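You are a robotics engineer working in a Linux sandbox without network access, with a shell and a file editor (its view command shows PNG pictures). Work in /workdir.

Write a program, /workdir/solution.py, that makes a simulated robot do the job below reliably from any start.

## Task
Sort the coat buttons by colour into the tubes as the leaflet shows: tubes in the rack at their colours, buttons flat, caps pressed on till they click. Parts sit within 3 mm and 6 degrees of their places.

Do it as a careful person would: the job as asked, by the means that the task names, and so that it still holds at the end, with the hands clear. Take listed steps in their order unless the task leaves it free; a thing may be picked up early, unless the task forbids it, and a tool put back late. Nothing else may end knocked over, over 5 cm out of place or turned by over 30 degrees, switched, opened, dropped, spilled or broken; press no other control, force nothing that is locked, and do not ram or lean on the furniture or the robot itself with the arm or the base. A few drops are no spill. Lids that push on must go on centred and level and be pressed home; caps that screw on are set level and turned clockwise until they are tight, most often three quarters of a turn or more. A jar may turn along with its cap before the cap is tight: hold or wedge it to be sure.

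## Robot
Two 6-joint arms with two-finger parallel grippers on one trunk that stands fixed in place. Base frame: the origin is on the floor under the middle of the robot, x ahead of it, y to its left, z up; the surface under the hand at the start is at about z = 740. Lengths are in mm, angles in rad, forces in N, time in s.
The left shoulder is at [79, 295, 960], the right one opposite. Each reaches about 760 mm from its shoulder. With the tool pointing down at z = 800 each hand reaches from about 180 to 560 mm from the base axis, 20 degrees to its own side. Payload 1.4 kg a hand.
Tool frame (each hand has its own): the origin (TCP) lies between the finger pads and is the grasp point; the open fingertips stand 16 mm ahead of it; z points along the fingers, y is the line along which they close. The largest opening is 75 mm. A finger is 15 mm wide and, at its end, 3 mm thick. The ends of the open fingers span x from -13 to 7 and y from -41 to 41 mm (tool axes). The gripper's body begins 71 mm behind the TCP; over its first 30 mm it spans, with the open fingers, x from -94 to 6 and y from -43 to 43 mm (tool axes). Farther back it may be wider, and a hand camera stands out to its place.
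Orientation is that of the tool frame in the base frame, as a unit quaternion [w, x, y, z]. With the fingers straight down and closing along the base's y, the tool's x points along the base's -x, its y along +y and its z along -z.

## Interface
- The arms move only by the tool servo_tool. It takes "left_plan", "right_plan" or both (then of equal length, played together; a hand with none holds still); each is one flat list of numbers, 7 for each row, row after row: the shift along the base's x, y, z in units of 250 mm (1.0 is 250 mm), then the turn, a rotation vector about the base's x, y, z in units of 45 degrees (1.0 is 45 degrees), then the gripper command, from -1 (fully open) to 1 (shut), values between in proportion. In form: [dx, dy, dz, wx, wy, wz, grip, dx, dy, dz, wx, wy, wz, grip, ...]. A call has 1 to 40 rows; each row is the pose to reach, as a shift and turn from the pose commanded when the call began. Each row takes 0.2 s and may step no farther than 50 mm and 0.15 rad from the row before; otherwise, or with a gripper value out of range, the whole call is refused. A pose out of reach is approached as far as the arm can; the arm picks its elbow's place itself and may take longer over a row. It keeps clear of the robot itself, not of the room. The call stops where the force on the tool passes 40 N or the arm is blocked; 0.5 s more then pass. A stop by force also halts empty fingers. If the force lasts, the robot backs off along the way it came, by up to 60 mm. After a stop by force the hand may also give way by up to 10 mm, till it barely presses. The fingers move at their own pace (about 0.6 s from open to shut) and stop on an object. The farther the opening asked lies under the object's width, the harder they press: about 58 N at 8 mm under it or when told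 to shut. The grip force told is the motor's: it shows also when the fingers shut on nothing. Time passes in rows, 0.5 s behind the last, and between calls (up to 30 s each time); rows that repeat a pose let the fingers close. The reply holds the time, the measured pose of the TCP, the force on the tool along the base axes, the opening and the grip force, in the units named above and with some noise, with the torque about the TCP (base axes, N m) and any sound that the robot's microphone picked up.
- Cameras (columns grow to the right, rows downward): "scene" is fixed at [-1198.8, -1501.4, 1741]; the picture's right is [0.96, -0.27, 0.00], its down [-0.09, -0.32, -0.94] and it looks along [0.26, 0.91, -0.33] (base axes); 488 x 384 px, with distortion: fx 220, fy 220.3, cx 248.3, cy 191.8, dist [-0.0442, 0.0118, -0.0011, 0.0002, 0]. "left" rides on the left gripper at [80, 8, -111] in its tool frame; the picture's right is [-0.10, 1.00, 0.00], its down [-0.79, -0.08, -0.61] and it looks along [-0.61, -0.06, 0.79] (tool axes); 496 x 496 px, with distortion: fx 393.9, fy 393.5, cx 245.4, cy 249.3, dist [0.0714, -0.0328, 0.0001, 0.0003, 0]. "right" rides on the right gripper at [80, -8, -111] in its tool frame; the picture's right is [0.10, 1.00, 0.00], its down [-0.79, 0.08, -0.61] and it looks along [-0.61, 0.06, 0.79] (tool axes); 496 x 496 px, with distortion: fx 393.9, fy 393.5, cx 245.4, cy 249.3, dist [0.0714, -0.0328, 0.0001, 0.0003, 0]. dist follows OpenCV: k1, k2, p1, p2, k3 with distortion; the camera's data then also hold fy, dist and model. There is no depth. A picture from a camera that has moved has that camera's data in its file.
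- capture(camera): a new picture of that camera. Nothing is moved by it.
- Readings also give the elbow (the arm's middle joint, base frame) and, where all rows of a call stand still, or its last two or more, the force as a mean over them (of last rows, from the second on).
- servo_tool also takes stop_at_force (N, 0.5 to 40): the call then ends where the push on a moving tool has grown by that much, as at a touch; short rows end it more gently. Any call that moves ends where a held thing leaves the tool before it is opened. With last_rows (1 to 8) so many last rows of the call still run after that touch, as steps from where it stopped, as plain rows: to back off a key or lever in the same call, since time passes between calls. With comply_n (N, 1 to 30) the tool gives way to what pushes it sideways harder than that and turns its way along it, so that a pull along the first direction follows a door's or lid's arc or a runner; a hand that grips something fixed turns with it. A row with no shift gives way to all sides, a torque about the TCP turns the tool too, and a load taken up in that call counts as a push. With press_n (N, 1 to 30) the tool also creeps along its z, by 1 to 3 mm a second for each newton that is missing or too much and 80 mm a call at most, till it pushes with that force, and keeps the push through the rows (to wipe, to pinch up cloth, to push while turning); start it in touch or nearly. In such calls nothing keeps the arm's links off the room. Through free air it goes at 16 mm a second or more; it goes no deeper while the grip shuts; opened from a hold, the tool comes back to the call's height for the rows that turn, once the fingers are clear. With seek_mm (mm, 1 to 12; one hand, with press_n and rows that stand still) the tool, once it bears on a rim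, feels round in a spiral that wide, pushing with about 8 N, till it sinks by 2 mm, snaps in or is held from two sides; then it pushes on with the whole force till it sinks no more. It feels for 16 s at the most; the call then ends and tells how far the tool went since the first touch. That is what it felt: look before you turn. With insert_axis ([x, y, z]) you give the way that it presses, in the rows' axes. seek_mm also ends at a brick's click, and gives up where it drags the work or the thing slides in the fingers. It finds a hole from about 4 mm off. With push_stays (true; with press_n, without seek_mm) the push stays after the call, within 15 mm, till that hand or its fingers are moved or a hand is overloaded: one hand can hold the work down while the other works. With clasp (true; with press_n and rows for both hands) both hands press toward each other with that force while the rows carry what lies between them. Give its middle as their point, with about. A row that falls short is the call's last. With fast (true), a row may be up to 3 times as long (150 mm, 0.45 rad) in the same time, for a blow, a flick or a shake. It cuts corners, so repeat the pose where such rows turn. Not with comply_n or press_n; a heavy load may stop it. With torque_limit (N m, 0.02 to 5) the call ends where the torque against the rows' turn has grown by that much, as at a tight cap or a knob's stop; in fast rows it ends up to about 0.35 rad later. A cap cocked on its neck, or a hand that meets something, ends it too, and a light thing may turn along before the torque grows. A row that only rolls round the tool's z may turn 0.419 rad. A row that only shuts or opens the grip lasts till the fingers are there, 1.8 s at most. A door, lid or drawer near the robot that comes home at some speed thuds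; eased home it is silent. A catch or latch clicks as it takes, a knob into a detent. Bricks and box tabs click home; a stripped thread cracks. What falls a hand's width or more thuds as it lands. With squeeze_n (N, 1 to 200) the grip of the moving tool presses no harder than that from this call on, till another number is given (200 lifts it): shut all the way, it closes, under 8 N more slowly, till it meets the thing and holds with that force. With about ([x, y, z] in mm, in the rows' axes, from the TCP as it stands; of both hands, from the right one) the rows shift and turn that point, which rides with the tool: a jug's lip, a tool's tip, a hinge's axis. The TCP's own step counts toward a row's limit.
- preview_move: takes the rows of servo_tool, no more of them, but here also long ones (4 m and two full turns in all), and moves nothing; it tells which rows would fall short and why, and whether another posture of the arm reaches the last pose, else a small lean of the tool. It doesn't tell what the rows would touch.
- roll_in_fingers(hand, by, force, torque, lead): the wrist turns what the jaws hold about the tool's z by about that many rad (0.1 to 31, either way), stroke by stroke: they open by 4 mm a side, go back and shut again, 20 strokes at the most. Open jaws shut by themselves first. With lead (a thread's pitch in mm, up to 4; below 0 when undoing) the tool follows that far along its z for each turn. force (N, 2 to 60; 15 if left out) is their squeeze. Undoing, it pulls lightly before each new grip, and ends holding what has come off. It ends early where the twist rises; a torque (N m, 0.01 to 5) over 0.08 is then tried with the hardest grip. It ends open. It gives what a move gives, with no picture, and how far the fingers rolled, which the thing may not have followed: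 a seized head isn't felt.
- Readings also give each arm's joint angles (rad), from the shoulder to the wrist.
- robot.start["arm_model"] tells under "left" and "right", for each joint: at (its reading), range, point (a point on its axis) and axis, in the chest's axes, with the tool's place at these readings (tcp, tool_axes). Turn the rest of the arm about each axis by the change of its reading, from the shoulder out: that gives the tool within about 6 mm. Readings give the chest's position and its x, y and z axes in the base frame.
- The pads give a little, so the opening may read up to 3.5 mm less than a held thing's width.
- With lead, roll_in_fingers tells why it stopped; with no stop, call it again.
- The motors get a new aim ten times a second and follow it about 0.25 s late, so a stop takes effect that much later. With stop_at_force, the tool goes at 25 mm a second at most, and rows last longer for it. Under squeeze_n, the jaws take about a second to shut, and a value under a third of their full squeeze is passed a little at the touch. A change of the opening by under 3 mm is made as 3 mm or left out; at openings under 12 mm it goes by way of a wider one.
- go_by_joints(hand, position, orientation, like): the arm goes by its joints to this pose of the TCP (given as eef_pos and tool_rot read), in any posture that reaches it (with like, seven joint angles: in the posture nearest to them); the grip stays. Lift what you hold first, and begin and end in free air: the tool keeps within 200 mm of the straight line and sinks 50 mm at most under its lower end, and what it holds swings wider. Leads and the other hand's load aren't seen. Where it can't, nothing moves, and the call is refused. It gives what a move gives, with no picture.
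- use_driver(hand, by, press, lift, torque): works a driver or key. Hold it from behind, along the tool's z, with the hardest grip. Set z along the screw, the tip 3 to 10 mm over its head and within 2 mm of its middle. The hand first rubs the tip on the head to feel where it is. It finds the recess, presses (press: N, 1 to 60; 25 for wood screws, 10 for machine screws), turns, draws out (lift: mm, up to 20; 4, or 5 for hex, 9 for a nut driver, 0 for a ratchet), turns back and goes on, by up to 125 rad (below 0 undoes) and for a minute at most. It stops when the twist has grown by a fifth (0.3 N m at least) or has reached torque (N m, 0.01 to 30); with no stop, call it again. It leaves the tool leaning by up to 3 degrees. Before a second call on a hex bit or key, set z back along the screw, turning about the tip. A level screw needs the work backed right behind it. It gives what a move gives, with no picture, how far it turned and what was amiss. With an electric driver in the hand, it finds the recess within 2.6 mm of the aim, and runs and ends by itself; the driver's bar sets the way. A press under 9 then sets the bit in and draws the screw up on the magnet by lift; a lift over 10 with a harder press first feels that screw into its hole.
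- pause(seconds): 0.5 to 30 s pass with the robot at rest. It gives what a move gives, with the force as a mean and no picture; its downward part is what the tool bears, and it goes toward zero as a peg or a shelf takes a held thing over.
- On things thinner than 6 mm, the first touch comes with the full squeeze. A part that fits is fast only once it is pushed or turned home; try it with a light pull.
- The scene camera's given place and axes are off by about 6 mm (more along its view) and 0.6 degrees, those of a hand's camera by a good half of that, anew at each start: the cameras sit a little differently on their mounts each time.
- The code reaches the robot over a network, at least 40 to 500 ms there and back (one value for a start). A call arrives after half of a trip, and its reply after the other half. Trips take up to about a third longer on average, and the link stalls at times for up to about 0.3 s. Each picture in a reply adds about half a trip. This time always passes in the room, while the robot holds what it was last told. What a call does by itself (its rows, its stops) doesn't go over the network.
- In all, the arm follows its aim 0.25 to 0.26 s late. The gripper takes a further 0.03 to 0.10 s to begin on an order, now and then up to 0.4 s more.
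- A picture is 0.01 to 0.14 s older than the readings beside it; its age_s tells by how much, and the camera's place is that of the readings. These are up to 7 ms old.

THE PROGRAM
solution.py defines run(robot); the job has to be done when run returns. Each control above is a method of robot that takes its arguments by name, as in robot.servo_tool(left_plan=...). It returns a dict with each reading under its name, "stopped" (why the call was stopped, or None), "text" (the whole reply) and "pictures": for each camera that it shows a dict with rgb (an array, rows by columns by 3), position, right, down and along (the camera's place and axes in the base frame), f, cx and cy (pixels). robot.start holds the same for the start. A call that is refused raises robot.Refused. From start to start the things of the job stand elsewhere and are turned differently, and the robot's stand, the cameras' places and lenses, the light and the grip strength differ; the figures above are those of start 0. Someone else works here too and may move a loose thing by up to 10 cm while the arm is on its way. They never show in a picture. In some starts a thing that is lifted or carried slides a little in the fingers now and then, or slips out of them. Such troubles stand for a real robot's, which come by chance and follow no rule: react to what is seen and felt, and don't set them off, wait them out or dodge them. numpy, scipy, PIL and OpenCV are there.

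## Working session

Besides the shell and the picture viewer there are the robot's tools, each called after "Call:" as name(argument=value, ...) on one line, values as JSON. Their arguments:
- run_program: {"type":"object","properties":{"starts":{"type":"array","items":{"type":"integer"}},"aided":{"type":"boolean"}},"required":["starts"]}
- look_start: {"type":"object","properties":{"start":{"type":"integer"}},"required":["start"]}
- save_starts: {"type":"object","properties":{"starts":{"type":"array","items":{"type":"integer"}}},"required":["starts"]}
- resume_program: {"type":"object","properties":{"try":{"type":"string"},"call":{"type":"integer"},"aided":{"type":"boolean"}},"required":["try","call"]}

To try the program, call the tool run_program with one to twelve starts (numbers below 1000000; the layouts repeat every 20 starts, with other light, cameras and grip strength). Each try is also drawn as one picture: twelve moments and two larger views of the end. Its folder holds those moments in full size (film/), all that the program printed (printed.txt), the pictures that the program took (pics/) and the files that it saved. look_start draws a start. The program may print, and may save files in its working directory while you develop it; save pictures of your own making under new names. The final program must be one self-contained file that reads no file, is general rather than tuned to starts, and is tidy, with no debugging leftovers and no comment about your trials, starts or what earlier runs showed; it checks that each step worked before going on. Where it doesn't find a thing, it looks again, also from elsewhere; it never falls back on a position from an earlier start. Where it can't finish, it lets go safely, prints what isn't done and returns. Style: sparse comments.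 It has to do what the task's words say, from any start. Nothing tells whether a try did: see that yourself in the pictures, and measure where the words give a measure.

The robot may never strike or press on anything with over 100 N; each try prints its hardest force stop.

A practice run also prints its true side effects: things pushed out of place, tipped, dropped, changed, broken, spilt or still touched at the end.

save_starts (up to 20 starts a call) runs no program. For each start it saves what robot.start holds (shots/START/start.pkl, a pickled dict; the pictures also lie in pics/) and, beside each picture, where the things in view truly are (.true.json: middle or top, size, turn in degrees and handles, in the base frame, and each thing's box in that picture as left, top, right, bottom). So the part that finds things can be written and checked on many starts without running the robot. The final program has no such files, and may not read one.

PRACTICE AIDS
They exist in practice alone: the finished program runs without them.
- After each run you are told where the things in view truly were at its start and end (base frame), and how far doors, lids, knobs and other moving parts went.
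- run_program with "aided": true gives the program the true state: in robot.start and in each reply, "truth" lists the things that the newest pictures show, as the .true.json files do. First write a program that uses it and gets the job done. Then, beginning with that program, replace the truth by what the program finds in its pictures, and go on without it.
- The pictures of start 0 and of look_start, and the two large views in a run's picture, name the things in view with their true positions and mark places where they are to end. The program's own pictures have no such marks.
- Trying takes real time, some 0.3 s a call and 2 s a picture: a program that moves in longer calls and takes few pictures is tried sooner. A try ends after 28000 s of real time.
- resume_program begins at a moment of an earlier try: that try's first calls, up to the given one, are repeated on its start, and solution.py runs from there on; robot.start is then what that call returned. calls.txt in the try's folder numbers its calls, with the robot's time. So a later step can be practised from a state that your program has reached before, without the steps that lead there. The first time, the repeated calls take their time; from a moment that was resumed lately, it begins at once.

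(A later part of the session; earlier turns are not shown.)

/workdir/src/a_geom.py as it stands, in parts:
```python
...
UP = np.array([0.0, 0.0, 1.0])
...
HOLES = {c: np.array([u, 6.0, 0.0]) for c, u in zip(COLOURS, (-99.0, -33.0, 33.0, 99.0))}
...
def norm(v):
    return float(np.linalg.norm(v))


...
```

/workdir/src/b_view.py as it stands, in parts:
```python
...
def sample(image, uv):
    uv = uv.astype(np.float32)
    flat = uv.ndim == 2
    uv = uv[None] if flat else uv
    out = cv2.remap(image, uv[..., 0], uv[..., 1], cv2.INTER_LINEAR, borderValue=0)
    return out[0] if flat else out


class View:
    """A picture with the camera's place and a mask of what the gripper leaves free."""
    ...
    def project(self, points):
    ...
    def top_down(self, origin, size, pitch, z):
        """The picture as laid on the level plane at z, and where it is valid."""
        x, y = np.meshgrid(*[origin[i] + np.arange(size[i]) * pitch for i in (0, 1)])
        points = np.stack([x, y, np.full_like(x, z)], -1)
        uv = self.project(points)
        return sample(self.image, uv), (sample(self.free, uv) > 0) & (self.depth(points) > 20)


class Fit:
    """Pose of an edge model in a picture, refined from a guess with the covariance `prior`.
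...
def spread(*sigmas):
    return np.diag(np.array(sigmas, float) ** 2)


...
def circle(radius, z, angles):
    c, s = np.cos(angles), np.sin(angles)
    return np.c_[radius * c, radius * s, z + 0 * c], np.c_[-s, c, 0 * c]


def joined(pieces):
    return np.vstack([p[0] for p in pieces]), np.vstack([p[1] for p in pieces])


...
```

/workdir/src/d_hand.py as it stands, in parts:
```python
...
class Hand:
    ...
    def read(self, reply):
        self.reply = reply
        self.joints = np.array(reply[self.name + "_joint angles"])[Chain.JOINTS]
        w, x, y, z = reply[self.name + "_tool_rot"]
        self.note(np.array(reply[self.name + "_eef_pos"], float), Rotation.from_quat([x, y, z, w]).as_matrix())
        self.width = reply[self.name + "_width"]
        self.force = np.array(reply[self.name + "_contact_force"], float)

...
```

Call:
run_program(starts=[1,14,9], aided=true)

```text
start 1: the program ran to its end; ended at 130 s after 112 calls; force stops 0; side effects: none; picture: runs/011_start1/film.png
truly, at the start (base frame, mm): tube rack middle [380.0, 105.0, 752.0], turned 67.0 degrees; blue-banded tube middle [462.0, -172.0, 763.0], turned -108.0 degrees; coat button middle [357.0, 449.0, 747.0], turned -33.0 degrees; coat button middle [447.0, 399.0, 747.0], turned -84.0 degrees; coat button middle [305.0, 337.0, 747.0], turned -85.0 degrees; coat button middle [332.0, 392.0, 747.0], turned -46.0 degrees; coat button middle [424.0, 340.0, 747.0], turned -5.0 degrees; coat button middle [303.0, 448.0, 747.0], turned -31.0 degrees; coat button middle [388.0, 397.0, 747.0], turned -42.0 degrees; coat button middle [477.0, 345.0, 747.0], turned -43.0 degrees; cream-banded tube middle [393.0, -150.0, 763.0], turned -108.0 degrees; coat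 button middle [419.0, 454.0, 747.0], turned -66.0 degrees; coat button middle [365.0, 336.0, 747.0], turned -87.0 degrees; tube cap middle [372.0, -218.0, 751.0], turned -108.0 degrees; tube cap middle [509.0, -261.0, 751.0], turned -108.0 degrees; tube cap middle [303.0, -196.0, 751.0], turned -108.0 degrees
truly, at the end (base frame, mm): tube rack middle [380.0, 105.0, 752.0], turned 67.0 degrees; coat button middle [447.0, 399.0, 747.0], turned -84.0 degrees; yellow-banded tube middle [325.0, -128.0, 763.0], turned -108.0 degrees; coat button middle [477.0, 458.0, 747.0], turned -42.0 degrees; pink-banded tube middle [530.0, -194.0, 763.0], turned -108.0 degrees; cream-banded tube middle [393.0, -150.0, 763.0], turned -108.0 degrees; tube cap middle [372.0, -218.0, 751.0], turned -108.0 degrees; tube cap middle [509.0, -261.0, 751.0], turned -108.0 degrees; tube cap middle [303.0, -196.0, 751.0], turned -108.0 degrees; tube cap middle [440.0, -240.0, 751.0], turned -108.0 degrees; coat button tray middle [390.0, 396.0, 746.0], turned -88.0 degrees; tube tray middle [417.0, -195.0, 746.0], turned -108.0 degrees; leaflet middle [646.0, 173.0, 873.0], turned -90.0 degrees
mount [-6.77 -0.1   2.5 ] [0.01 0.06 0.03] 3
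rack [366.54 100.15 764.  ] 66.3 [array([380., 105., 752.])]
mount [-2.48  1.63  1.42] [0.06 0.03 0.1 ] 5
rack [370.49 105.77 764.  ] 67.5 [array([380., 105., 752.])]

start 14: the program ran to its end; ended at 105 s after 107 calls; force stops 0; side effects: none; picture: runs/011_start14/film.png
truly, at the start (base frame, mm): tube rack middle [402.0, 24.0, 752.0], turned -78.0 degrees; blue-banded tube middle [360.0, -221.0, 763.0], turned -84.0 degrees; coat button middle [297.0, 365.0, 747.0], turned -40.0 degrees; coat button middle [380.0, 305.0, 747.0], turned -91.0 degrees; coat button middle [417.0, 359.0, 747.0], turned -49.0 degrees; coat button middle [265.0, 311.0, 747.0], turned -53.0 degrees; coat button middle [350.0, 249.0, 747.0], turned -12.0 degrees; pink-banded tube middle [432.0, -214.0, 763.0], turned -84.0 degrees; coat button middle [322.0, 309.0, 747.0], turned -49.0 degrees; coat button middle [403.0, 247.0, 747.0], turned -50.0 degrees; cream-banded tube middle [288.0, -228.0, 763.0], turned -84.0 degrees; coat button middle [359.0, 362.0, 747.0], turned -73.0 degrees; coat button middle [291.0, 252.0, 747.0], turned -94.0 degrees; tube cap middle [295.0, -299.0, 751.0], turned -84.0 degrees; tube cap middle [439.0, -285.0, 751.0], turned -84.0 degrees; tube cap middle [224.0, -306.0, 751.0], turned -84.0 degrees
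truly, at the end (base frame, mm): tube rack middle [402.0, 24.0, 752.0], turned -78.0 degrees; blue-banded tube middle [384.0, -240.0, 763.0], turned -85.0 degrees; coat button middle [380.0, 305.0, 747.0], turned -91.0 degrees; yellow-banded tube middle [217.0, -236.0, 763.0], turned -84.0 degrees; coat button middle [417.0, 359.0, 747.0], turned -49.0 degrees; coat button middle [350.0, 249.0, 747.0], turned -12.0 degrees; pink-banded tube middle [432.0, -214.0, 763.0], turned -84.0 degrees; coat button middle [322.0, 309.0, 747.0], turned -49.0 degrees; coat button middle [403.0, 247.0, 747.0], turned -50.0 degrees; cream-banded tube middle [288.0, -228.0, 763.0], turned -84.0 degrees; coat button middle [359.0, 362.0, 747.0], turned -73.0 degrees; coat button middle [291.0, 252.0, 747.0], turned -94.0 degrees; tube cap middle [295.0, -299.0, 751.0], turned -84.0 degrees; tube cap middle [439.0, -285.0, 751.0], turned -84.0 degrees; tube cap middle [224.0, -306.0, 751.0], turned -84.0 degrees; tube cap middle [367.0, -292.0, 751.0], turned -84.0 degrees
mount [ 0.37 -1.86  0.85] [0.04 0.04 0.07] 5
rack [391.85  16.36 764.  ] -79.8 [array([402.,  24., 752.])]
mount [ 0.95  3.01 -0.56] [0.02 0.02 0.12] 4
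rack [398.29  22.44 764.  ] -78.3 [array([402.,  24., 752.])]

start 9: the program ran to its end; ended at 112 s after 112 calls; force stops 0; side effects: none; picture: runs/011_start9/film.png
truly, at the start (base frame, mm): tube rack middle [411.0, -43.0, 752.0], turned 168.0 degrees; blue-banded tube middle [423.0, -247.0, 763.0], turned -75.0 degrees; coat button middle [391.0, 248.0, 747.0], turned -35.0 degrees; coat button middle [478.0, 195.0, 747.0], turned -87.0 degrees; coat button middle [334.0, 139.0, 747.0], turned -87.0 degrees; yellow-banded tube middle [284.0, -284.0, 763.0], turned -75.0 degrees; coat button middle [510.0, 252.0, 747.0], turned -44.0 degrees; coat button middle [363.0, 192.0, 747.0], turned -49.0 degrees; coat button middle [452.0, 137.0, 747.0], turned -8.0 degrees; pink-banded tube middle [492.0, -229.0, 763.0], turned -75.0 degrees; coat button middle [337.0, 250.0, 747.0], turned -34.0 degrees; coat button middle [419.0, 195.0, 747.0], turned -44.0 degrees; coat button middle [505.0, 139.0, 747.0], turned -46.0 degrees; cream-banded tube middle [353.0, -266.0, 763.0], turned -75.0 degrees; coat button middle [452.0, 251.0, 747.0], turned -68.0 degrees; coat button middle [393.0, 135.0, 747.0], turned -89.0 degrees
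truly, at the end (base frame, mm): tube rack middle [411.0, -43.0, 752.0], turned 168.0 degrees; blue-banded tube middle [423.0, -247.0, 763.0], turned -75.0 degrees; coat button middle [478.0, 195.0, 747.0], turned -87.0 degrees; yellow-banded tube middle [306.0, -306.0, 763.0], turned -76.0 degrees; coat button middle [510.0, 252.0, 747.0], turned -44.0 degrees; pink-banded tube middle [492.0, -229.0, 763.0], turned -75.0 degrees; coat button middle [419.0, 195.0, 747.0], turned -44.0 degrees; coat button middle [505.0, 139.0, 747.0], turned -46.0 degrees; cream-banded tube middle [353.0, -266.0, 763.0], turned -75.0 degrees; coat button middle [452.0, 251.0, 747.0], turned -68.0 degrees; tube cap middle [372.0, -334.0, 751.0], turned -75.0 degrees; tube cap middle [511.0, -297.0, 751.0], turned -75.0 degrees; tube cap middle [302.0, -353.0, 751.0], turned -75.0 degrees; tube cap middle [441.0, -316.0, 751.0], turned -75.0 degrees; tube tray middle [397.0, -291.0, 746.0], turned -75.0 degrees; coat button tray middle [421.0, 194.0, 746.0], turned -91.0 degrees
mount [ 2.23 -2.34  4.07] [0.07 0.04 0.06] 3
rack [408.43 -46.17 764.  ] 165.9 [array([411., -43., 752.])]
mount [ 2.76 -0.05 -3.47] [0.07 0.02 0.13] 3
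rack [408.94 -49.25 764.  ] 166.2 [array([411., -43., 752.])]
```

```bash
cd /workdir && cat > dev/lib.py <<'E'
import pickle,glob,sys,os
os.chdir('/workdir')
exec(''.join(open(f).read() for f in ['src/a_geom.py','src/b_view.py']+sorted(glob.glob('src/c_*.py'))+['src/d_hand.py']))
np.set_printoptions(suppress=True,precision=2,linewidth=200)
def views(run):
    log,notes=pickle.load(open(f'runs/{run}/log.pkl','rb')); out=[]
    for n in notes:
        if 'free' not in n: continue
        o=log[n['call']][2]; v=View(o['pictures'][n['hand']],n['white']); v.p,v.R,v.tool,v.free=n['p'],n['R'],n['tool'],n['free']
        v.n=n; v.truth=o.get('truth'); v.tag=n['tag']; v.run=run; out.append(v)
    return out
def crop(v,pt,half,scale,marks=(),gain=1.0):
    c=v.project(pt) if len(pt)==3 else np.array(pt,float)
    M=np.array([[scale,0,(half-c[0])*scale],[0,scale,(half-c[1])*scale]],float); n=int(2*half*scale)
    im=np.uint8(np.clip(cv2.warpAffine(v.rgb*gain,M,(n,n),flags=cv2.INTER_CUBIC),0,255))
    for uv,col in marks:
        for q in np.atleast_2d(uv)@M[:,:2].T+M[:,2]: cv2.circle(im,(int(round(q[0])),int(round(q[1]))),1,col,-1)
    return im[::-1,::-1].copy() if False else im
def sheet(ims,cols,out='dev/m0.png'):
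    h=max(i.shape[0] for i in ims); w=max(i.shape[1] for i in ims)
    ims=[np.pad(i,((0,h-i.shape[0]),(0,w-i.shape[1]),(0,0))) for i in ims]+[np.zeros((h,w,3),np.uint8)]*(-len(ims)%cols)
    cv2.imwrite(out,np.vstack([np.hstack(ims[i:i+cols]) for i in range(0,len(ims),cols)])[...,::-1])
E
cat > dev/t9.py <<'E'
exec(open('dev/lib.py').read())
ims=[]
for r in ('011_start1','011_start14','011_start9'):
    V=[v for v in views(r) if v.tag=='near']
    print(len(V))
    for i in (0,4,6,9): ims.append(crop(V[i],V[i].n['g'],95,2))
sheet(ims,4)
E
python3 dev/t9.py
```

```text
12
11
12
```

View /workdir/dev/m0.png

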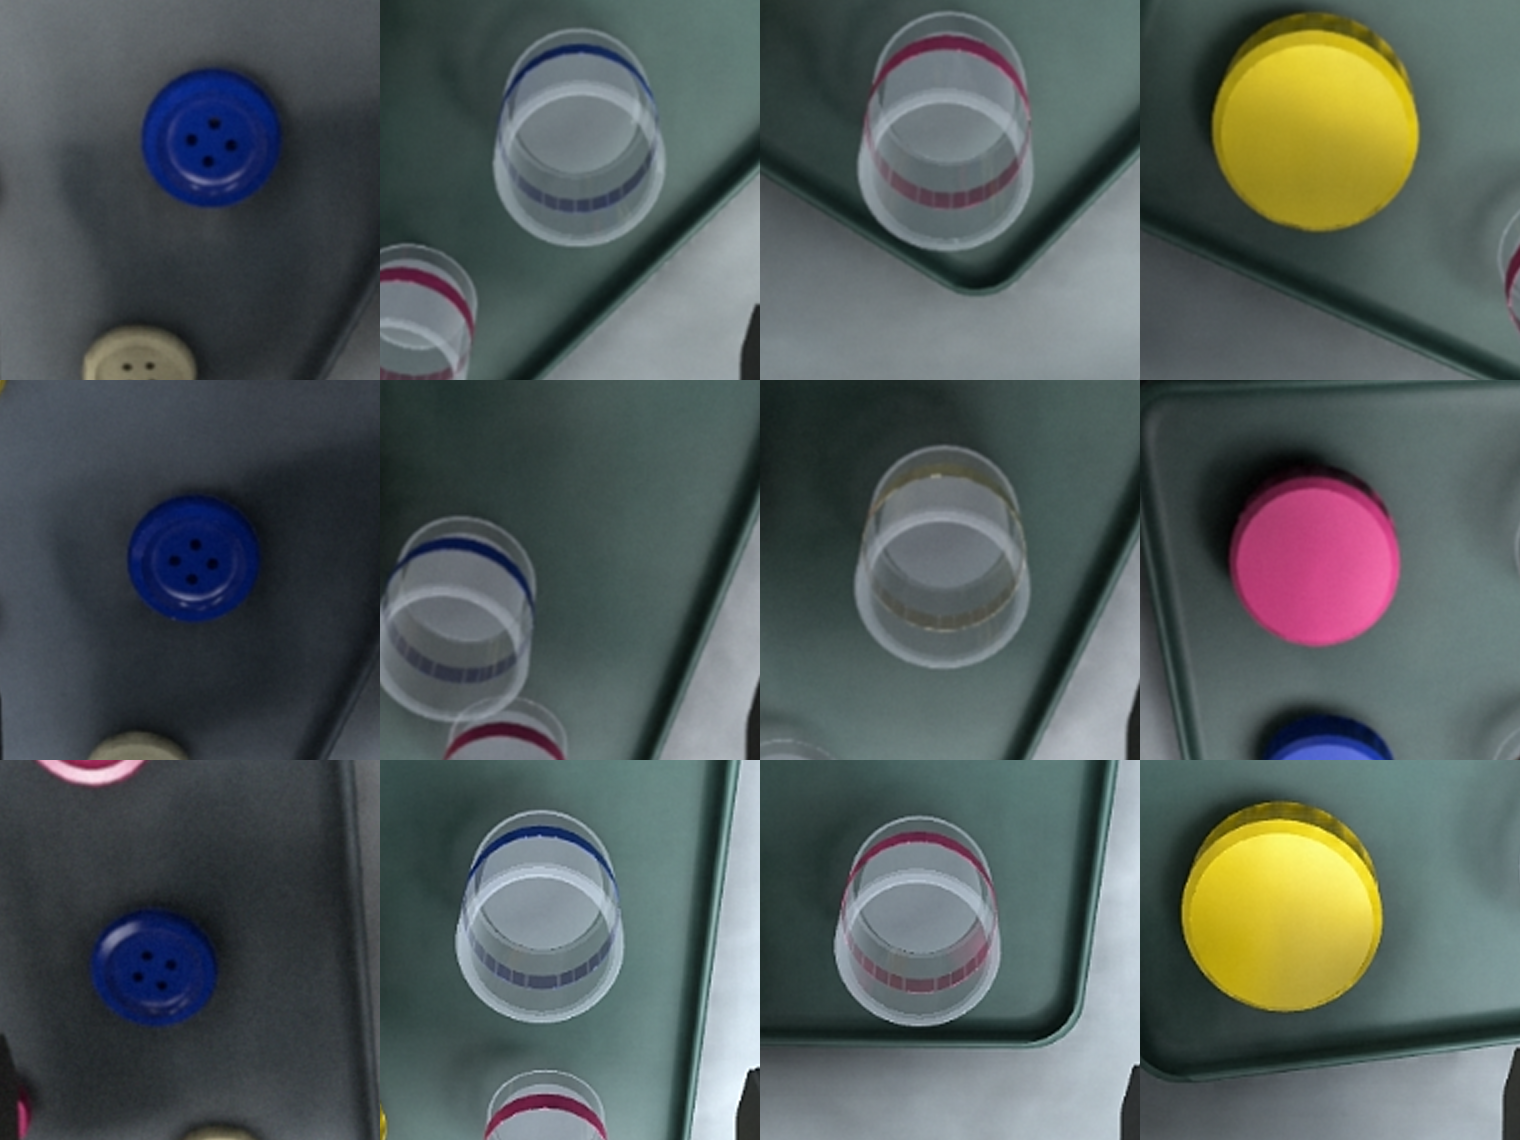

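```bash
cd /workdir && cat > dev/t9.py <<'E'
exec(open('dev/lib.py').read())
def arcs(spec):
    def model(eye):
        a0=np.arctan2(eye[1],eye[0])
        return joined([circle(r,z,a0+np.radians(np.arange(lo,hi,4.))) for r,z,lo,hi in spec])
    return model
def rz(v,t,lo,hi,rs,zs):
    a0=np.arctan2(*(v.p-t)[1::-1]); a=a0+np.radians(np.arange(lo,hi,2.))
    g=np.sqrt(v.image+5); gx=cv2.Sobel(g,cv2.CV_32F,1,0,ksize=1); gy=cv2.Sobel(g,cv2.CV_32F,0,1,ksize=1)
    M=np.zeros((len(zs),len(rs)))
    for i,z in enumerate(zs):
        P=t+np.stack([rs[:,None]*np.cos(a),rs[:,None]*np.sin(a),np.full((len(rs),len(a)),z)],-1)
        uv=v.project(P); d=np.gradient(uv,axis=1); d/=np.linalg.norm(d,axis=2,keepdims=True)
        e=sample(gx,uv)*d[...,1:]-sample(gy,uv)*d[...,:1]
        M[i]=np.linalg.norm(e.mean(1),axis=1)
    return M
def peaks(M,rs,zs,n=8):
    K=(M==cv2.dilate(M,np.ones((7,5)))); I=np.argwhere(K); I=I[np.argsort(-M[K])][:n]
    return ' '.join('(%.1f,%.1f:%.1f)'%(rs[j],zs[i],M[i,j]) for i,j in I)
if __name__=='__main__':
    V=[v for v in views('011_start9') if v.tag=='near']
    ims=[]
    for i in (4,6):
        v=V[i]; t=np.r_[v.n['g'][:2],744.]
        f=Fit(v,arcs([(18,38,100,260),(17,0,-70,70)]),t,np.eye(3),spread(6,6,3,1e-3,1e-3,1e-3),start=7); print(f.t,f.share,v.p-f.t)
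        rs=np.arange(12,20,.1); zs=np.arange(-2,42,.2)
        for lo,hi in ((-80,80),(100,260),(0,360)): print(peaks(rz(v,f.t,lo,hi,rs,zs),rs,zs,10))
        ims.append(crop(v,f.t+UP*19,60,6,[(f.uv[::3],(255,0,0))]))
    sheet(ims,2)
E
python3 dev/t9.py
```

```text
[ 422.63 -249.29  743.86] 0.16 [-75.99 -18.73 196.11]
(15.2,-2.0:0.9) (12.4,2.0:0.8) (13.2,5.4:0.8) (13.5,6.8:0.8) (14.9,13.0:0.7) (12.0,15.0:0.7) (17.4,-2.0:0.4) (16.9,-2.0:0.4) (17.4,-0.4:0.4) (17.9,-0.0:0.4)
(12.0,31.2:1.6) (12.0,6.0:1.0) (12.1,13.0:1.0) (12.0,25.6:0.9) (19.9,41.8:0.4) (19.9,30.6:0.4) (19.9,31.6:0.4) (19.9,29.2:0.3) (19.0,33.4:0.3) (19.9,27.8:0.3)
(12.0,13.6:0.8) (12.8,3.6:0.8) (12.3,30.6:0.7) (13.2,28.2:0.6) (14.5,24.0:0.6) (12.0,25.4:0.6) (12.6,22.4:0.6) (12.3,19.4:0.6) (15.1,-2.0:0.6) (15.2,14.8:0.4)
[ 492.14 -230.9   743.28] 0.26666666666666666 [-77.7  -19.84 197.55]
(14.1,-2.0:0.7) (12.0,5.6:0.7) (13.9,14.4:0.6) (12.0,22.2:0.5) (14.3,7.6:0.4) (14.2,6.8:0.4) (14.2,8.8:0.4) (15.8,-1.2:0.4) (16.9,2.6:0.3) (19.9,0.4:0.3)
(12.0,31.4:1.5) (12.1,36.4:1.2) (12.0,34.0:1.1) (14.8,32.4:1.1) (16.3,29.6:1.1) (12.8,41.8:0.9) (12.0,12.8:0.7) (16.0,36.4:0.7) (15.4,37.4:0.7) (14.4,41.8:0.7)
(12.0,31.6:0.7) (12.7,33.6:0.7) (12.7,35.0:0.7) (12.0,5.6:0.7) (13.5,26.6:0.6) (14.1,-2.0:0.6) (16.4,28.8:0.5) (12.0,13.2:0.5) (12.0,22.8:0.5) (13.0,41.4:0.4)
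```

View /workdir/dev/m0.png

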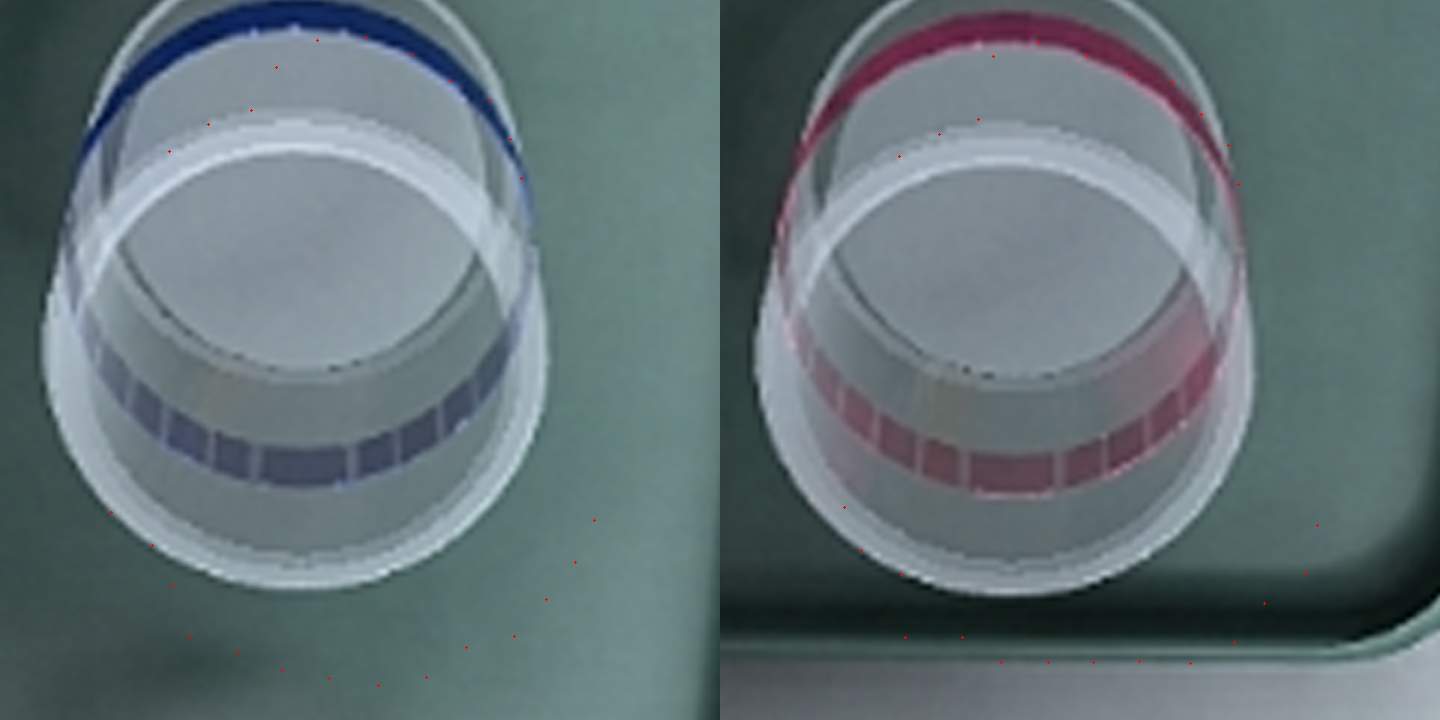

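```bash
cd /workdir && cat > src/c_parts.py <<'E'

def ring_scores(view, origin, size, pitch, rings, base):
    """For each place of a grid, how well round edges (radius, height) about it show: 0 to 1."""
    total = 0
    for radius, z in rings:
        image, valid = view.top_down(origin, size, pitch, base + z)
        image = cv2.GaussianBlur(np.sqrt(image + 5), (0, 0), 0.6)
        gx, gy = (cv2.Sobel(image, cv2.CV_32F, *d, scale=1 / 8) for d in ((1, 0), (0, 1)))
        c, s = (gx * gx - gy * gy).sum(2), 2 * (gx * gy).sum(2)
        gain = cv2.erode(np.uint8(valid), np.ones((5, 5))) / (np.hypot(c, s) + 0.03)
        n = int(radius / pitch) + 4
        x, y = np.meshgrid(*[np.arange(-n, n + 1.0)] * 2)
        ring = np.exp(-0.5 * (np.hypot(x, y) - radius / pitch) ** 2 / 0.7 ** 2)
        for field, wave in ((c, np.cos), (s, np.sin)):
            kernel = ring / ring.sum() * wave(2 * np.arctan2(y, x))
            total = total + cv2.filter2D(np.float32(field * gain), -1, kernel, borderType=cv2.BORDER_CONSTANT)
    return total / len(rings)

E
cat > dev/t10.py <<'E'
exec(open('dev/t9.py').read().split("if __name__")[0])
def locate(v,g,rings):
    S=ring_scores(v,g[:2]-60,(120,120),1.,rings,744); S[:35]=S[-35:]=0; S[:,:35]=S[:,-35:]=0
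    _,top,_,at=cv2.minMaxLoc(S); return np.r_[g[:2]-60+at,744.],top
if __name__=='__main__':
  ims=[]
  for run,I in (('011_start9',(4,6,7)),('011_start1',(4,6))):
    V=[v for v in views(run) if v.tag=='near']
    for i in I:
        v=V[i]; t,top=locate(v,v.n['g'],[(18,38),(17,0)])
        f=Fit(v,arcs([(18,38,100,260),(17,0,-70,70)]),t,np.eye(3),spread(3,3,3,1e-3,1e-3,1e-3),start=3); print(top,f.t,f.share,v.p-f.t)
        rs=np.arange(13,20,.1); zs=np.arange(-2,42,.2)
        for lo,hi in ((-85,85),(95,265)): print('  ',peaks(rz(v,f.t,lo,hi,rs,zs),rs,zs,8))
        ims.append(crop(v,f.t+UP*19,65,4,[(f.uv[::3],(255,0,0))]))
  sheet(ims[:2],2)
E
python3 dev/t10.py
```

```text
0.7639424800872803 [ 415.48 -255.69  744.27] 0.92 [-68.84 -12.33 195.71]
   (17.6,21.4:5.8) (15.2,12.4:4.3) (17.7,2.6:4.0) (17.8,15.4:3.7) (16.6,2.6:3.0) (14.8,38.4:2.6) (17.7,39.4:2.5) (16.0,32.8:1.2)
   (17.7,38.6:5.6) (17.6,21.8:2.4) (17.3,22.6:2.4) (17.7,14.8:2.0) (14.7,38.8:1.8) (14.7,5.8:1.6) (14.0,41.8:1.6) (19.4,-1.4:0.9)
0.7636939287185669 [ 485.73 -238.    744.27] 0.9333333333333333 [-71.29 -12.74 196.57]
   (17.9,3.4:4.2) (17.9,22.2:3.9) (15.1,12.2:3.0) (16.5,2.0:2.7) (17.8,39.0:2.5) (14.9,38.4:2.4) (17.6,14.2:1.8) (16.0,32.8:1.2)
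   (17.6,39.0:7.1) (17.5,21.8:1.9) (14.8,38.4:1.6) (17.6,15.2:1.4) (14.5,6.4:1.3) (15.0,5.0:1.3) (19.5,-1.4:0.9) (19.9,41.8:0.7)
0.7525597214698792 [ 344.94 -272.8   744.88] 0.9466666666666667 [-72.03  -7.42 190.86]
   (17.8,3.0:5.4) (16.4,1.4:2.8) (14.8,38.8:2.8) (18.0,22.4:2.8) (17.8,39.8:2.6) (15.0,12.2:2.2) (18.0,16.0:1.5) (17.9,29.8:1.5)
   (17.6,38.8:5.7) (14.8,38.6:1.7) (14.1,41.8:1.7) (14.5,6.2:1.6) (17.3,21.8:1.6) (19.6,-2.0:0.9) (19.2,-1.2:0.9) (19.0,20.4:0.8)
0.7488495111465454 [ 450.08 -175.33  741.52] 0.9466666666666667 [-56.77 -28.36 193.85]
   (17.2,20.8:4.1) (15.0,11.4:3.4) (17.8,17.2:2.8) (17.7,3.4:2.5) (16.4,2.6:2.1) (14.6,39.6:1.9) (17.4,41.0:1.9) (13.3,-1.8:0.8)
   (17.6,38.8:3.7) (17.2,22.4:2.2) (17.5,15.0:1.7) (14.1,41.8:1.3) (14.4,40.0:1.3) (14.4,6.2:1.1) (19.2,-2.0:0.7) (19.9,41.8:0.5)
0.677733838558197 [ 518.97 -198.59  739.75] 0.9466666666666667 [-77.86 -21.8  184.64]
   (17.5,21.4:3.2) (17.7,2.4:2.9) (16.5,2.0:2.1) (17.7,15.6:2.1) (14.6,38.6:2.0) (17.6,39.6:1.7) (15.3,33.4:0.9) (13.1,2.8:0.8)
   (17.4,39.0:5.2) (17.2,22.0:1.8) (17.4,14.8:1.6) (14.6,38.4:1.1) (15.4,39.0:0.9) (13.8,21.6:0.9) (13.7,8.0:0.8) (18.5,-0.6:0.7)
```

```bash
cd /workdir && cat > dev/t11.py <<'E'
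exec(open('dev/t10.py').read().split("if __name__=='__main__':\n  ims")[0])
ims=[]
for run in ('011_start9','011_start1'):
    V=[v for v in views(run) if v.tag=='near']
    for i in (1,2,3):
        v=V[i]; t,top=locate(v,v.n['g'],[(14,3)])
        f=Fit(v,arcs([(14,5,110,250),(14,1,-70,70)]),t,np.eye(3),spread(3,3,.1,1e-3,1e-3,1e-3),start=3); print('B',top,f.t,f.share,v.p-f.t)
        rs=np.arange(6,16,.1); zs=np.arange(-3,9,.2)
        for lo,hi in ((-85,85),(95,265)): print('  ',peaks(rz(v,f.t,lo,hi,rs,zs),rs,zs,4))
        if run=='011_start9': ims.append(crop(v,f.t+UP*3,42,5,[(f.uv[::3],(255,0,0))]))
    for i in (8,9,10):
        v=V[i]; t,top=locate(v,v.n['g'],[(21,14)])
        f=Fit(v,arcs([(21.5,14,110,250),(21.5,0,-60,60)]),t,np.eye(3),spread(3,3,3,1e-3,1e-3,1e-3),start=3); print('C',top,f.t,f.share,v.p-f.t)
        rs=np.arange(17,24,.1); zs=np.arange(-3,19,.2)
        for lo,hi in ((-85,85),(95,265)): print('  ',peaks(rz(v,f.t,lo,hi,rs,zs),rs,zs,4))
        if run=='011_start9': ims.append(crop(v,f.t+UP*8,70,3,[(f.uv[::3],(255,0,0))]))
    for v in [v for v in views(run) if v.tag=='hole'][1::2]:
        t,Q=v.n['rack']; f=Fit(v,rack_model,t,Q,spread(2,2,2,.01,.01,.01))
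        c=min(HOLES,key=lambda c:norm(t+Q@HOLES[c]-v.tool[0]))
        v.p=(v.p-f.t)@f.R; v.R=f.R.T@v.R
        g=Fit(v,arcs([(19.7,0,0,360)]),HOLES[c],np.eye(3),spread(3,3,.01,1e-3,1e-3,1e-3),start=3); print('H',c,g.t,g.share,v.p-g.t)
        rs=np.arange(16,22,.1); zs=np.arange(-24,3,.2)
        for lo,hi in ((-85,85),(120,240)): print('  ',peaks(rz(v,g.t,lo,hi,rs,zs),rs,zs,4))
        if run=='011_start9' and len(ims)<8: ims.append(crop(v,g.t,70,3,[(g.uv[::3],(255,0,0))]))
sheet(ims,4)
E
python3 dev/t11.py
```

```text
B 0.9552505016326904 [481.76 182.64 744.  ] 0.5 [-77.33  39.81 154.87]
   (13.8,0.4:1.9) (12.9,2.2:1.4) (9.0,0.8:0.7) (6.0,4.0:0.7)
   (13.4,3.4:1.9) (7.4,2.8:0.9) (10.8,3.8:0.8) (6.0,-0.8:0.7)
B 0.9624055624008179 [335.89 132.24 744.  ] 0.5 [-66.54  53.11 153.84]
   (13.5,-0.2:1.8) (10.5,1.6:1.1) (6.0,3.6:0.6) (15.8,-0.6:0.6)
   (13.1,2.8:2.1) (7.5,1.6:1.2) (6.8,2.8:1.2) (7.9,1.0:1.2)
B 0.9817962646484375 [514.83 240.2  744.  ] 0.5 [-89.16  26.56 151.64]
   (14.0,0.8:2.7) (6.0,4.4:0.9) (9.9,1.4:0.6) (6.0,8.8:0.4)
   (13.5,4.0:4.2) (11.0,4.2:1.1) (7.0,3.4:1.0) (6.0,0.0:1.0)
C 0.9663734436035156 [ 363.97 -343.35  740.38] 1.0 [-71.57  12.24 173.4 ]
   (21.6,12.6:2.5) (22.0,2.4:2.5) (19.9,16.0:2.1) (23.9,2.0:0.6)
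   (22.0,12.8:2.0) (23.8,16.4:0.1) (17.0,13.2:0.1) (17.7,11.6:0.1)
C 0.9806074500083923 [ 504.28 -308.33  740.84] 0.9846153846153847 [-72.17   1.93 176.2 ]
   (21.8,13.4:5.7) (21.8,1.4:4.1) (19.6,14.8:2.6) (23.9,2.0:0.6)
   (21.9,13.0:5.5) (21.5,-3.0:0.2) (21.5,0.4:0.2) (17.0,-3.0:0.1)
C 0.9743949174880981 [ 293.6  -360.83  741.66] 0.9846153846153847 [-71.82  18.82 172.03]
   (21.7,13.4:4.8) (21.8,1.4:2.4) (19.6,15.4:1.9) (23.8,1.2:0.5)
   (22.0,12.8:3.3) (23.8,17.4:0.2) (17.0,1.4:0.1) (19.3,-3.0:0.1)
H blue [-99.01   5.81   0.  ] 0.6222222222222222 [110.34 -57.52 105.24]
   (18.4,-1.6:1.8) (21.9,-21.2:0.4) (16.0,-1.6:0.2) (16.4,-13.2:0.1)
   (18.1,-1.0:3.1) (17.6,-0.6:3.1) (18.4,-11.2:2.5) (18.8,-11.6:2.5)
H cream [99.08  5.77  0.  ] 0.6222222222222222 [ 56.2  -58.24 165.55]
   (19.7,-0.0:2.1) (18.3,-4.2:2.1) (16.0,2.8:0.5) (16.0,-3.0:0.5)
   (18.4,-1.4:3.4) (17.9,-10.0:1.7) (17.6,-9.4:1.7) (17.2,-8.6:1.7)
H blue [-99.33   5.73   0.  ] 0.7444444444444445 [ 77.18  74.21 155.45]
   (20.0,-0.6:1.8) (18.5,-3.6:1.6) (16.4,-0.4:0.5) (16.0,1.8:0.5)
   (18.0,-1.2:3.7) (18.8,-2.4:3.7) (20.0,-0.4:2.9) (20.7,-1.4:2.9)
H cream [99.08  6.15  0.  ] 0.7444444444444445 [ 32.41  76.36 172.86]
   (19.8,-0.8:1.1) (17.6,-4.6:1.1) (19.0,-0.0:0.7) (16.0,2.8:0.5)
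   (18.7,-2.4:4.4) (17.9,-0.8:4.3) (19.5,0.6:4.0) (16.6,-18.2:2.1)
B 0.9712651371955872 [435.11 399.6  744.  ] 0.45714285714285713 [-59.49 -10.42 157.84]
   (13.4,5.2:2.8) (10.7,8.6:0.7) (7.8,7.2:0.5) (6.0,8.8:0.4)
   (7.2,7.0:2.9) (8.7,6.8:2.4) (13.2,6.8:2.3) (11.2,6.2:1.1)
B 0.9734022617340088 [294.56 336.88 744.  ] 0.5 [-60.05  -1.76 153.07]
   (14.0,1.0:2.0) (6.0,5.0:0.8) (11.3,4.4:0.8) (15.9,0.4:0.6)
   (7.9,1.6:2.6) (13.9,1.8:2.3) (9.0,2.2:1.8) (8.0,8.8:1.0)
B 0.9832077026367188 [464.51 458.94 744.  ] 0.4714285714285714 [-55.73 -19.61 159.39]
   (13.4,4.0:2.6) (6.0,8.8:1.1) (9.3,6.2:0.9) (11.1,8.8:0.8)
   (13.0,7.0:3.9) (7.6,4.8:1.6) (9.5,8.8:1.0) (9.6,3.6:1.0)
C 0.9516304731369019 [ 359.67 -221.59  742.68] 0.5384615384615384 [-56.36 -21.34 166.23]
   (18.4,17.6:2.1) (21.0,18.0:1.7) (20.1,3.2:1.7) (18.8,8.2:1.3)
   (20.1,16.8:2.3) (20.9,-1.8:0.2) (17.0,10.4:0.1) (17.0,3.6:0.1)
C 0.9687378406524658 [ 494.6  -266.36  743.45] 0.47692307692307695 [-60.69  -4.96 167.66]
   (20.3,18.0:4.6) (20.4,6.8:2.9) (18.1,18.6:2.0) (23.9,14.0:0.6)
   (20.5,16.0:3.6) (19.3,12.6:0.3) (20.2,1.6:0.1) (20.4,-3.0:0.1)
C 0.968096137046814 [ 294.03 -197.42  739.47] 1.0 [-56.41 -33.47 167.92]
   (21.8,14.4:2.6) (21.9,2.0:1.8) (19.6,15.8:1.3) (23.9,-3.0:0.4)
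   (21.9,13.0:2.5) (23.3,17.6:0.1) (22.7,18.8:0.1) (23.7,18.8:0.1)
H blue [-98.63   5.9    0.  ] 0.6333333333333333 [ 38.01  63.28 165.47]
   (18.4,-4.8:2.2) (19.5,-1.2:2.2) (16.0,-2.0:0.7) (21.8,-21.2:0.2)
   (18.5,-1.6:2.5) (16.9,-8.2:2.1) (17.8,-10.0:2.1) (19.8,0.4:1.0)
H cream [99.12  5.16 -0.  ] 0.6444444444444445 [ -3.2   73.03 164.92]
   (18.7,-3.4:2.6) (20.1,1.2:2.2) (16.0,-6.2:0.4) (16.0,-3.6:0.4)
   (18.5,-3.6:2.5) (20.6,-3.0:1.8) (19.8,-1.2:1.8) (16.0,-15.2:1.0)
H blue [-98.77   6.28   0.  ] 0.7222222222222222 [-77.46  18.46 164.58]
   (17.7,-4.8:1.0) (20.0,-1.2:0.9) (16.0,2.0:0.3) (18.5,2.8:0.3)
   (18.6,-2.4:3.5) (19.8,-0.2:3.1) (20.5,-1.6:3.1) (19.1,-24.0:1.7)
H cream [99.58  6.21  0.  ] 0.6111111111111112 [-126.29   20.33   99.22]
   (18.4,-2.2:1.5) (20.0,-0.0:0.9) (16.0,-3.8:0.4) (21.1,-8.0:0.1)
   (18.4,-1.8:5.1) (18.7,-12.2:2.9) (19.9,-0.2:2.9) (20.2,-0.4:2.9)
```

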